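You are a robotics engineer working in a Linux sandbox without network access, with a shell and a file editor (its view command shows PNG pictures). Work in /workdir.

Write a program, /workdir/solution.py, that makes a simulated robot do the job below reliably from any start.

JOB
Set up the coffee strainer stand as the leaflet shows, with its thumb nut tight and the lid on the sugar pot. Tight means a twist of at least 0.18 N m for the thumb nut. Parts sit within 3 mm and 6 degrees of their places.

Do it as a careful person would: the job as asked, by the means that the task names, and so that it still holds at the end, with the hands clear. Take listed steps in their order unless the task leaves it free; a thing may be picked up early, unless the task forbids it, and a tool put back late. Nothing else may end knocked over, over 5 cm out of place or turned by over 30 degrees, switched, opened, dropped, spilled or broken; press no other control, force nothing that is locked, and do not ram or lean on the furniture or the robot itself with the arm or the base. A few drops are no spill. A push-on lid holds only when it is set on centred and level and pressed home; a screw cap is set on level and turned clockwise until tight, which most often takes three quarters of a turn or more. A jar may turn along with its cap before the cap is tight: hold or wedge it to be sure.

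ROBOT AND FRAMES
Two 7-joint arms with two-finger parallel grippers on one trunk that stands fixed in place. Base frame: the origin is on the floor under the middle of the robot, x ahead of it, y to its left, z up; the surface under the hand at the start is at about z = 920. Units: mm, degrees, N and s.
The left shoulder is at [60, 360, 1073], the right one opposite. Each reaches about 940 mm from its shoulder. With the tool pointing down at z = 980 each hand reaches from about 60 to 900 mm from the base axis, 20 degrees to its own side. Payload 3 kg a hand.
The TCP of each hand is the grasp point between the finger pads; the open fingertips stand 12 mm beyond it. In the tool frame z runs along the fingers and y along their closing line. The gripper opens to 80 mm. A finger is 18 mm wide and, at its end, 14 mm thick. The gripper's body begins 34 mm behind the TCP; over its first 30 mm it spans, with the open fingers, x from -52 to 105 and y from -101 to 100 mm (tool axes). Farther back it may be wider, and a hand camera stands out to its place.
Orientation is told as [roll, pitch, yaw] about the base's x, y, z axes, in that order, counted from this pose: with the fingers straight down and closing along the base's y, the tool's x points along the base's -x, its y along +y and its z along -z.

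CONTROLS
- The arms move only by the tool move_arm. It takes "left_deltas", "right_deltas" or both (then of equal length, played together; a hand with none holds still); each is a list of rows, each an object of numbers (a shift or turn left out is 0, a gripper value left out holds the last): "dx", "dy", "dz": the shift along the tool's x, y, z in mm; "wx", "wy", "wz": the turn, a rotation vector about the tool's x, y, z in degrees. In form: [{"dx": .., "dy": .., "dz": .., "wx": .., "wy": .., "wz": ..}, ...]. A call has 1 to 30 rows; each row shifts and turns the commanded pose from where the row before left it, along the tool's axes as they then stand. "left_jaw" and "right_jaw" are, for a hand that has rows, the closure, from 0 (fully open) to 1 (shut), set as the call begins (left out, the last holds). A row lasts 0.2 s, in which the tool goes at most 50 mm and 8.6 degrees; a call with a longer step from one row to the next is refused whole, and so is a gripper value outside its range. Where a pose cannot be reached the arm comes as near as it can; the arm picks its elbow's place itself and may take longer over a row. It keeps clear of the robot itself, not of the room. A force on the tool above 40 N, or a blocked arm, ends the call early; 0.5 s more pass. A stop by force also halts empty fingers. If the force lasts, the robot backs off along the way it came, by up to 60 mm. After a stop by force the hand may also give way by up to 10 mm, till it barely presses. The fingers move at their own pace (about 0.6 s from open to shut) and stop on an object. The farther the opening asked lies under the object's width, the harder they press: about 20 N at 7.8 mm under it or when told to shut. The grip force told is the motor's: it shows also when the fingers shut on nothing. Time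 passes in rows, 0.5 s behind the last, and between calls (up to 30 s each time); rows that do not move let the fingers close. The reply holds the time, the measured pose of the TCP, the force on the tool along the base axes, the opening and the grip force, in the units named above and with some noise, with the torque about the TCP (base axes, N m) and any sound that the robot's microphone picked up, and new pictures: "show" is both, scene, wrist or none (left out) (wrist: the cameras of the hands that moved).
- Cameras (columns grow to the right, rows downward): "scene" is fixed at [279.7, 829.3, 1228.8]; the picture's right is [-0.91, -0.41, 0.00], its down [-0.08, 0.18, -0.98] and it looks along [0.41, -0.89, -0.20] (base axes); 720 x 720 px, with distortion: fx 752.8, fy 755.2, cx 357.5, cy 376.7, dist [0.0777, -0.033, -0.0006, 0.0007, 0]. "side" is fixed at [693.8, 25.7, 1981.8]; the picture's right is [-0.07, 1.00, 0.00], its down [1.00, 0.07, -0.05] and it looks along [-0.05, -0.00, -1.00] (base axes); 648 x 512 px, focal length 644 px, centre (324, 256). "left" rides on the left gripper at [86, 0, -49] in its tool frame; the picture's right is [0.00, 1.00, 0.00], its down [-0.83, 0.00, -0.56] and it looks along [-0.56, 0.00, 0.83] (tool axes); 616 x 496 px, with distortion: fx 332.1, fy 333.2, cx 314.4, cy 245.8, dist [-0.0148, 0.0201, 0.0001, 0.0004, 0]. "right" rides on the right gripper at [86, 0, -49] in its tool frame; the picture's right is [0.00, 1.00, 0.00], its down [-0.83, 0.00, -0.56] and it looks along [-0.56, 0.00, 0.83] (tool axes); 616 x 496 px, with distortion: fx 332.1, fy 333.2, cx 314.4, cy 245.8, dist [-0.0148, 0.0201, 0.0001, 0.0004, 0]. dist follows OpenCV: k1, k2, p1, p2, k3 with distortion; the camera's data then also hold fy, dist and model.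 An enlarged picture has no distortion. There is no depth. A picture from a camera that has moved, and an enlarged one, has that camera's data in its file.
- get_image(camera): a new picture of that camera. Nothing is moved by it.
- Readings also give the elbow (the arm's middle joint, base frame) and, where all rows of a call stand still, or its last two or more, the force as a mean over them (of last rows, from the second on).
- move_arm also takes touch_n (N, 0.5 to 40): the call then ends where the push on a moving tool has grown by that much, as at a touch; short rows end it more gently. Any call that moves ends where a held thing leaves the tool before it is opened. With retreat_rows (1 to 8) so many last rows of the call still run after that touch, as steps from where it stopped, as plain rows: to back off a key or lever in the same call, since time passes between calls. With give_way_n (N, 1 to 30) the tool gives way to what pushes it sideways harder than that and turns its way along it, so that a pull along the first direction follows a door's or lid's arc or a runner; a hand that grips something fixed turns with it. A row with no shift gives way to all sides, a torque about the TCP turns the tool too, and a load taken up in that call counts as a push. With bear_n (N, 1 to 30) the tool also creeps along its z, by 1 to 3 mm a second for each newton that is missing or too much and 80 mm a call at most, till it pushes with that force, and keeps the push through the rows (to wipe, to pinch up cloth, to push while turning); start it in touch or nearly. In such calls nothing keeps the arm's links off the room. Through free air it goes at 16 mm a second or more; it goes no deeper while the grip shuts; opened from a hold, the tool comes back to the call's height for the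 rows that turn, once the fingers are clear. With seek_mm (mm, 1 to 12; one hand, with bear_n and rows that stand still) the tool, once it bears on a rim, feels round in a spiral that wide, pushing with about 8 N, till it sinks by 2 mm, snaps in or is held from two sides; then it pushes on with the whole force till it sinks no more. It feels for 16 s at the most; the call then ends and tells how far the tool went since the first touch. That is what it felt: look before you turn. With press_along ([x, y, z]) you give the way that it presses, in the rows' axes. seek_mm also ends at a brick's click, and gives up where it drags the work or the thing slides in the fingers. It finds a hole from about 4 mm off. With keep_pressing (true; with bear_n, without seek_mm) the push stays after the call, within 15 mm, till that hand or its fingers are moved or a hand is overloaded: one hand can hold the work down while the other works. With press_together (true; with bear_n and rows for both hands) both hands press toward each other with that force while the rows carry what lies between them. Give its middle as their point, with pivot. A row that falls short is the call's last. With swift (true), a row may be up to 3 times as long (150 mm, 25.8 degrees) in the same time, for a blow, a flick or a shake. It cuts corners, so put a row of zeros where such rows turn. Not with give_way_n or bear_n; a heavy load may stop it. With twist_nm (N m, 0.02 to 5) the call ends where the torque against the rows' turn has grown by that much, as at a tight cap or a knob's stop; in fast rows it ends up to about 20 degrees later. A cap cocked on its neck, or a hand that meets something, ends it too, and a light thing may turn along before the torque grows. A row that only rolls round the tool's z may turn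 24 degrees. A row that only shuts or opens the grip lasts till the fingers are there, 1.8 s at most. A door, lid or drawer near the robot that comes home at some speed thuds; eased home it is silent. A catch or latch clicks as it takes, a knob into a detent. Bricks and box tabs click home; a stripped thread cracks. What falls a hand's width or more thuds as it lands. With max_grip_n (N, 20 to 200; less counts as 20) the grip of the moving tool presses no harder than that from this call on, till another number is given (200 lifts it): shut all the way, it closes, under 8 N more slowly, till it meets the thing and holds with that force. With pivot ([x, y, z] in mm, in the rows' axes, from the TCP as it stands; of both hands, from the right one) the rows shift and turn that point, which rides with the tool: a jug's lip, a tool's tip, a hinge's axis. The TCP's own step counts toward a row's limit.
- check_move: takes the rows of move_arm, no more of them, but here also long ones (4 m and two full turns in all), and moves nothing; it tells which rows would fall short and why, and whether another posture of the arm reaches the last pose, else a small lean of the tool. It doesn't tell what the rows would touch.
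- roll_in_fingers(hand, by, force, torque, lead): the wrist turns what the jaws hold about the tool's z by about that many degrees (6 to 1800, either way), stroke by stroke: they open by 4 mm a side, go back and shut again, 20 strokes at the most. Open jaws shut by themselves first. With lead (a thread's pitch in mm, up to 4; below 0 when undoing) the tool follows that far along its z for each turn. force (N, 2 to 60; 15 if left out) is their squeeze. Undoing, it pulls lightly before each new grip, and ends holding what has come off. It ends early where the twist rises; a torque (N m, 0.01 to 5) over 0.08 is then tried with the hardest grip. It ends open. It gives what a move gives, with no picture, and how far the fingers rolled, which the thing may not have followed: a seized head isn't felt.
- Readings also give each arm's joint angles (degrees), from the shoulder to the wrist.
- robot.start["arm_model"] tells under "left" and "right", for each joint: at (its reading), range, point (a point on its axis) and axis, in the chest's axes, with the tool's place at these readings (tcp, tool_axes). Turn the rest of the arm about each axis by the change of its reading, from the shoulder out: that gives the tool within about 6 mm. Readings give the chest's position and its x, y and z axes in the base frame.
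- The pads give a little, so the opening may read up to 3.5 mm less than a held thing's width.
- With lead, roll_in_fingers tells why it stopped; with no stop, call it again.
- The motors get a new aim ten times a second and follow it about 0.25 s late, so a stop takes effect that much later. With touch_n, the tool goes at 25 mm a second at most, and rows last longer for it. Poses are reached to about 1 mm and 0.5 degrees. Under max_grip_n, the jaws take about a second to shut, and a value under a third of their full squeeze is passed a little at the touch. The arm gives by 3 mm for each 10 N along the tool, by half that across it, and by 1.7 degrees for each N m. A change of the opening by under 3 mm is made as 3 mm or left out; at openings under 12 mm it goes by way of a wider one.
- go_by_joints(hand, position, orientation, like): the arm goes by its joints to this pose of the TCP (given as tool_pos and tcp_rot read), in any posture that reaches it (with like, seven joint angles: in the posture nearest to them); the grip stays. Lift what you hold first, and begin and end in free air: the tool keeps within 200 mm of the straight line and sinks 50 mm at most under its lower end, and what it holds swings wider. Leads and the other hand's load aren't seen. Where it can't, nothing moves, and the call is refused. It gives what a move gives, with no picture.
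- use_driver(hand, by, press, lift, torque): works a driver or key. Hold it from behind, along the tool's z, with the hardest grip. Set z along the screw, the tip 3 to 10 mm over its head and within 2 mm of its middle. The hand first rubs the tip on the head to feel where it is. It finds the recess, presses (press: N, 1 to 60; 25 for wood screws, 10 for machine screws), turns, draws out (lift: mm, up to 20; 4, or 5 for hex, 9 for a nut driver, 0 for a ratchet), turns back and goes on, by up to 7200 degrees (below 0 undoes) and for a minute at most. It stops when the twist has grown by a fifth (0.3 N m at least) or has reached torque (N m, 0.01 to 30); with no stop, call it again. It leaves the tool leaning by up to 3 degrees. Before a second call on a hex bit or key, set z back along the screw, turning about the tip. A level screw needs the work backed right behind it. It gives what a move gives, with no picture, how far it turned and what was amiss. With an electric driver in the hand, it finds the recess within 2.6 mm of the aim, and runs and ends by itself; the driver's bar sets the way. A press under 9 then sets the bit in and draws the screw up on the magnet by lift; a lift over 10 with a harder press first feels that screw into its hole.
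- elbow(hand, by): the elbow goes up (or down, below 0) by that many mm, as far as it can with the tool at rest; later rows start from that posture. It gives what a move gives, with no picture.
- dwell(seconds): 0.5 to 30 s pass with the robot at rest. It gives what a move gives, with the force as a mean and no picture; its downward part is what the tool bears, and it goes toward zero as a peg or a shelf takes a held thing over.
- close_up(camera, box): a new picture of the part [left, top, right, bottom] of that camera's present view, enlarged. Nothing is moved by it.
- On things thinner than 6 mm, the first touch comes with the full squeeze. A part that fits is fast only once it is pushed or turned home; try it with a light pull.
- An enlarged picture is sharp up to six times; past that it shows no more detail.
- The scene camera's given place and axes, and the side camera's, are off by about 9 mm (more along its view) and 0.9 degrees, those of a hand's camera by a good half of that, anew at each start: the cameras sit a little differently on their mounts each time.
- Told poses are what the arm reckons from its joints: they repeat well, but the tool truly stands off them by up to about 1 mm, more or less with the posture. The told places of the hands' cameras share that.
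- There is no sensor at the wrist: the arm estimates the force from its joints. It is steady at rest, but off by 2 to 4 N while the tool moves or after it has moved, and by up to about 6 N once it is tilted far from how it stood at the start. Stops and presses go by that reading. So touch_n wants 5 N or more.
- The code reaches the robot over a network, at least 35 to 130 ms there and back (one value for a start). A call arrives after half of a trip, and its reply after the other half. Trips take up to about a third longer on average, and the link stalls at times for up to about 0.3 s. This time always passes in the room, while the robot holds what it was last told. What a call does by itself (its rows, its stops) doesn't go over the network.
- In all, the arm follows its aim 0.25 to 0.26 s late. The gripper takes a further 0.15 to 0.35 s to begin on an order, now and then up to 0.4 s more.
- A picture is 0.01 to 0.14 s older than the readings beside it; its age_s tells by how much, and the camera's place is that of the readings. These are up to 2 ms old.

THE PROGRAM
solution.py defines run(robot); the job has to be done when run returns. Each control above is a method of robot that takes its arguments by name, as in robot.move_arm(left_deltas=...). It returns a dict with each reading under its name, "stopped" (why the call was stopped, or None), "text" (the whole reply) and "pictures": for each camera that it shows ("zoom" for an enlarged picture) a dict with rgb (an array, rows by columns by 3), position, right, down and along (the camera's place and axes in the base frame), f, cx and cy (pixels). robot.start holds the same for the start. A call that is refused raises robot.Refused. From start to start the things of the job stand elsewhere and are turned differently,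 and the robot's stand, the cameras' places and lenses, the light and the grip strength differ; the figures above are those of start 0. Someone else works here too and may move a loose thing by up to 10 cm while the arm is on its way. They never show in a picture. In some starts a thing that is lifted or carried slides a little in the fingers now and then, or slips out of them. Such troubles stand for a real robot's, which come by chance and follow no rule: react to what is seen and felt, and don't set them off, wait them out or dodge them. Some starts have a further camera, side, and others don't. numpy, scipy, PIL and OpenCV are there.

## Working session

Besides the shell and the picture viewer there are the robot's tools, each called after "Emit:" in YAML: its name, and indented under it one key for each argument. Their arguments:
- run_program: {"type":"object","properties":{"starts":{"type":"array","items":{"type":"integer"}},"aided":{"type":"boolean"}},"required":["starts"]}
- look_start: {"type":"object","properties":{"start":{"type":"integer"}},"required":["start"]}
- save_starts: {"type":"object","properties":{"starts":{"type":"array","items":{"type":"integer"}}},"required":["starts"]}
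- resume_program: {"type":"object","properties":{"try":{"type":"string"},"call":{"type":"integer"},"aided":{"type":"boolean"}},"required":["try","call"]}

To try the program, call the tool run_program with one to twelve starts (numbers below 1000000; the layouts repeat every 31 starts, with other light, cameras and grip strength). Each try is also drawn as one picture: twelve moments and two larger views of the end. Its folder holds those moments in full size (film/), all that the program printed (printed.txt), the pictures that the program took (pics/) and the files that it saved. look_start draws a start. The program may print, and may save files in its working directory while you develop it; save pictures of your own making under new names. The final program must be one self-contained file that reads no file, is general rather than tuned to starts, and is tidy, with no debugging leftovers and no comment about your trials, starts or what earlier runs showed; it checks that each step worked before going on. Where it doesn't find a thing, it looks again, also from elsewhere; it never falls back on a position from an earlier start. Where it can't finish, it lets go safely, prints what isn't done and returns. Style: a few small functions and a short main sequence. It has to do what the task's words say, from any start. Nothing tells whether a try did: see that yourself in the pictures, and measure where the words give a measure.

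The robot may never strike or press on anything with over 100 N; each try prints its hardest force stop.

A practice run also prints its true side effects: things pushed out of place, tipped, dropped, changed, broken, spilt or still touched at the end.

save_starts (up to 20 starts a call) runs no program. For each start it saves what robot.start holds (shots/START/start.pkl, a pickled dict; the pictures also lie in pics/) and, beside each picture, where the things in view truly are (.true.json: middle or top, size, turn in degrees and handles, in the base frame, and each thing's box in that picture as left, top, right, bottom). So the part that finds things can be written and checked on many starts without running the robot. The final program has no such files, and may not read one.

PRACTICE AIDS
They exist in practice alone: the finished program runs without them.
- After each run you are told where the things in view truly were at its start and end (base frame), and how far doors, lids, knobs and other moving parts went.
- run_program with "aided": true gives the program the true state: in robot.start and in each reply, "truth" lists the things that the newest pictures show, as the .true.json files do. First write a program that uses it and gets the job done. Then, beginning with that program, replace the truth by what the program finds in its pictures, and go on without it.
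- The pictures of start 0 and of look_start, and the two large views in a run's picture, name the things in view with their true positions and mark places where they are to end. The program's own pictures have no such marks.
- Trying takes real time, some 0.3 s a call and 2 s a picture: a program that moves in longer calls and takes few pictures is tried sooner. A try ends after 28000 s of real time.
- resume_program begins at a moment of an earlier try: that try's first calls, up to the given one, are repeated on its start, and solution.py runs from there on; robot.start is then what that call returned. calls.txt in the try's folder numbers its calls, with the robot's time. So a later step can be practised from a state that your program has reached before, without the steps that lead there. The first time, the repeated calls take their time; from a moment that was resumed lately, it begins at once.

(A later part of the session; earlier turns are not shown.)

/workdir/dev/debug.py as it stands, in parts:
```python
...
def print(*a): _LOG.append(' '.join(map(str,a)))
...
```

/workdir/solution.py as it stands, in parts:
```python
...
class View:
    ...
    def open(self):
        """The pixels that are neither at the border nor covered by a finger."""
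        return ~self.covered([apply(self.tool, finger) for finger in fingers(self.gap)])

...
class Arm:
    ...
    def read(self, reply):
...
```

View /workdir/dev/m.png

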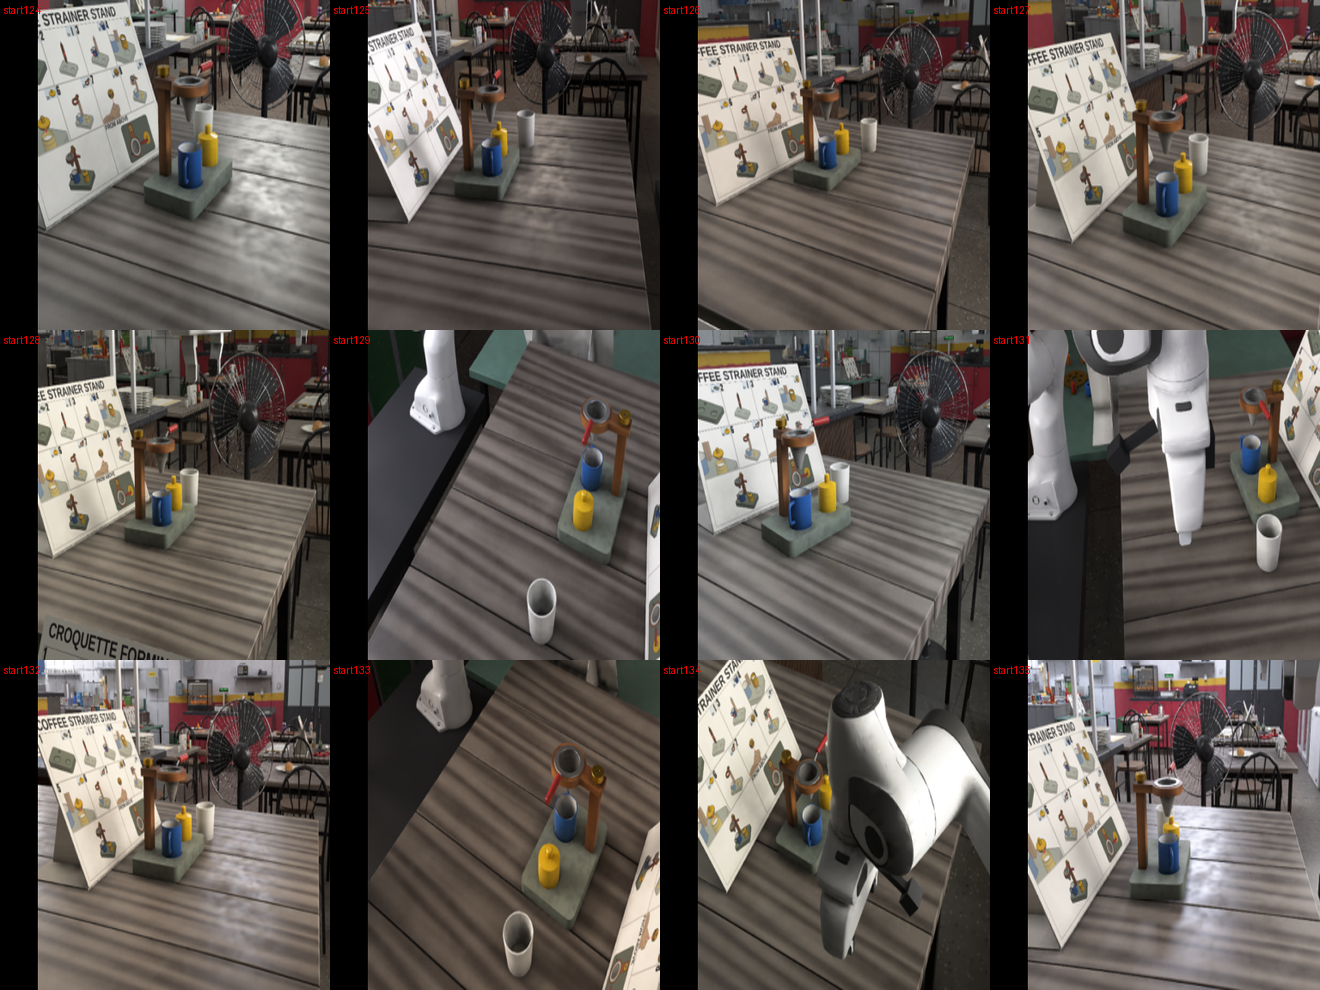

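```bash
cd /workdir && md5sum solution.py dev/final_v2.py && wc -l solution.py && python3 -c "import ast;ast.parse(open('solution.py').read());print('parses')" && grep -nE "open\(|pickle|truth|imwrite|\.save\(|np\.load|json" solution.py | head; sed -n 1,40p solution.py; tail -60 solution.py
```

```text
660204f8f9e7ffb7c90affeb738c28a0  solution.py
660204f8f9e7ffb7c90affeb738c28a0  dev/final_v2.py
1450 solution.py
parses
307:    def open(self):
"""Sets up the coffee strainer stand, with the two hand cameras as its eyes.

Every part has a simple solid model. Parts are found by colour, measured by fitting the model's edges to the
pictures, and looked at again before each grasp, in the hand, and after letting go.
Units: mm, degrees, N. A pose is a 4 x 4 matrix, in the robot's base frame unless a comment says otherwise.
"""
from collections import Counter, namedtuple
from contextlib import suppress
from itertools import product

import cv2
import numpy as np
from numpy.linalg import inv, norm
from scipy import ndimage
from scipy.spatial import ConvexHull
from scipy.spatial.transform import Rotation


class Trouble(Exception):
    """A step did not go as planned."""


# ---------------------------------------------------------------- poses

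EYE = np.eye(4)
DOWN = np.diag([-1., 1, -1, 1])  # the tool with its fingers straight down


def pose(point=(0, 0, 0), yaw=0, pitch=0, roll=0):
    T = np.eye(4)
    T[:3, :3], T[:3, 3] = Rotation.from_euler('xyz', [roll, pitch, yaw], degrees=True).as_matrix(), point
    return T


def lift(height):
    return pose((0, 0, height))


def nudge(step):
    """The pose for a shift and a rotation vector, or the poses for many."""
        self.failed['nut'].append((hand, strokes.tool(0)))
        arm.travel(strokes.tool(0) @ lift(-ENTRY))
        arm.open_to(strokes.clear)
        if not arm.slide(strokes.aim, 4, touch_n=9):
            raise Trouble('the fingers met something on their way to the nut')
        print(f'The nut withstands a twist of {strokes.run_down():.2f} N m.')
        arm.let_go(strokes.clear)
        scene.at['nut'] = seat(scene, 'nut') @ lift(-THREAD)
        self.eyes.inspect()
        if step_to(seat(scene, 'nut'), scene.at['nut'])[2] > -THREAD / 2:
            raise Trouble('the nut has not run down')

    def offset(self, name, place, point):
        """How far a part is from a place, at its origin or else at another of its points."""
        points = np.array([(0, 0, 0), point])
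        return norm(apply(place, points) - apply(self.scene.at[name], points), axis=1).max()

    def centre(self):
        """Sets the strainer down anew while it sits off the middle of its ring."""
        for _ in range(2):
            place = seat(self.scene, 'strainer')
            move = first_move(self.scene, 'strainer', place)
            if not move or self.offset('strainer', place, (35, 0, 0)) < 1.7:
                return
            self.carry('strainer', move, 'ring arm')
            self.eyes.inspect()

    def straighten(self):
        """Sets the post upright, and the ring arm, which the nut has dragged round, in line with the base.

        If the post then leans under its load, a slight further turn wedges it in its socket.
        """
        scene = self.scene
        for turn, limit in (0, 1.6), (1.3, 2.4), (2.3, 2.6):
            place = seat(scene, 'post') @ PARTS['ring arm'].seat
            move = first_move(scene, 'ring arm', scene.at['ring arm'])
            if not move or self.offset('ring arm', place, RING_SPOT[:3, 3]) < limit:
                return
            shift = place @ pose(yaw=turn) @ inv(scene.at['ring arm'])
            arm = self.grasp('ring arm', move)
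            arm.aim(shift @ arm.tool)
            for name in ('post', 'ring arm', 'nut', 'strainer'):
                scene.at[name] = shift @ scene.at[name]
            arm.let_go(self.opening(arm, 'ring arm', arm.tool, move.grip))
            self.eyes.inspect()


def run(robot):
    job, tries = Job(robot), Counter()
    while job.to_do() and tries[step := job.to_do()[0]] < TRIES:
        tries[step] += 1
        try:
            job.do(step)
        except Exception as trouble:
            print(f'Trouble: {trouble}.')
            job.done.discard('recover')
    with suppress(Trouble, robot.Refused):
        job.withdraw()
    left = [step for step in job.to_do() if step != 'recover']
    print('Not done: ' + ', '.join(left) if left else 'The stand is set up.')
```

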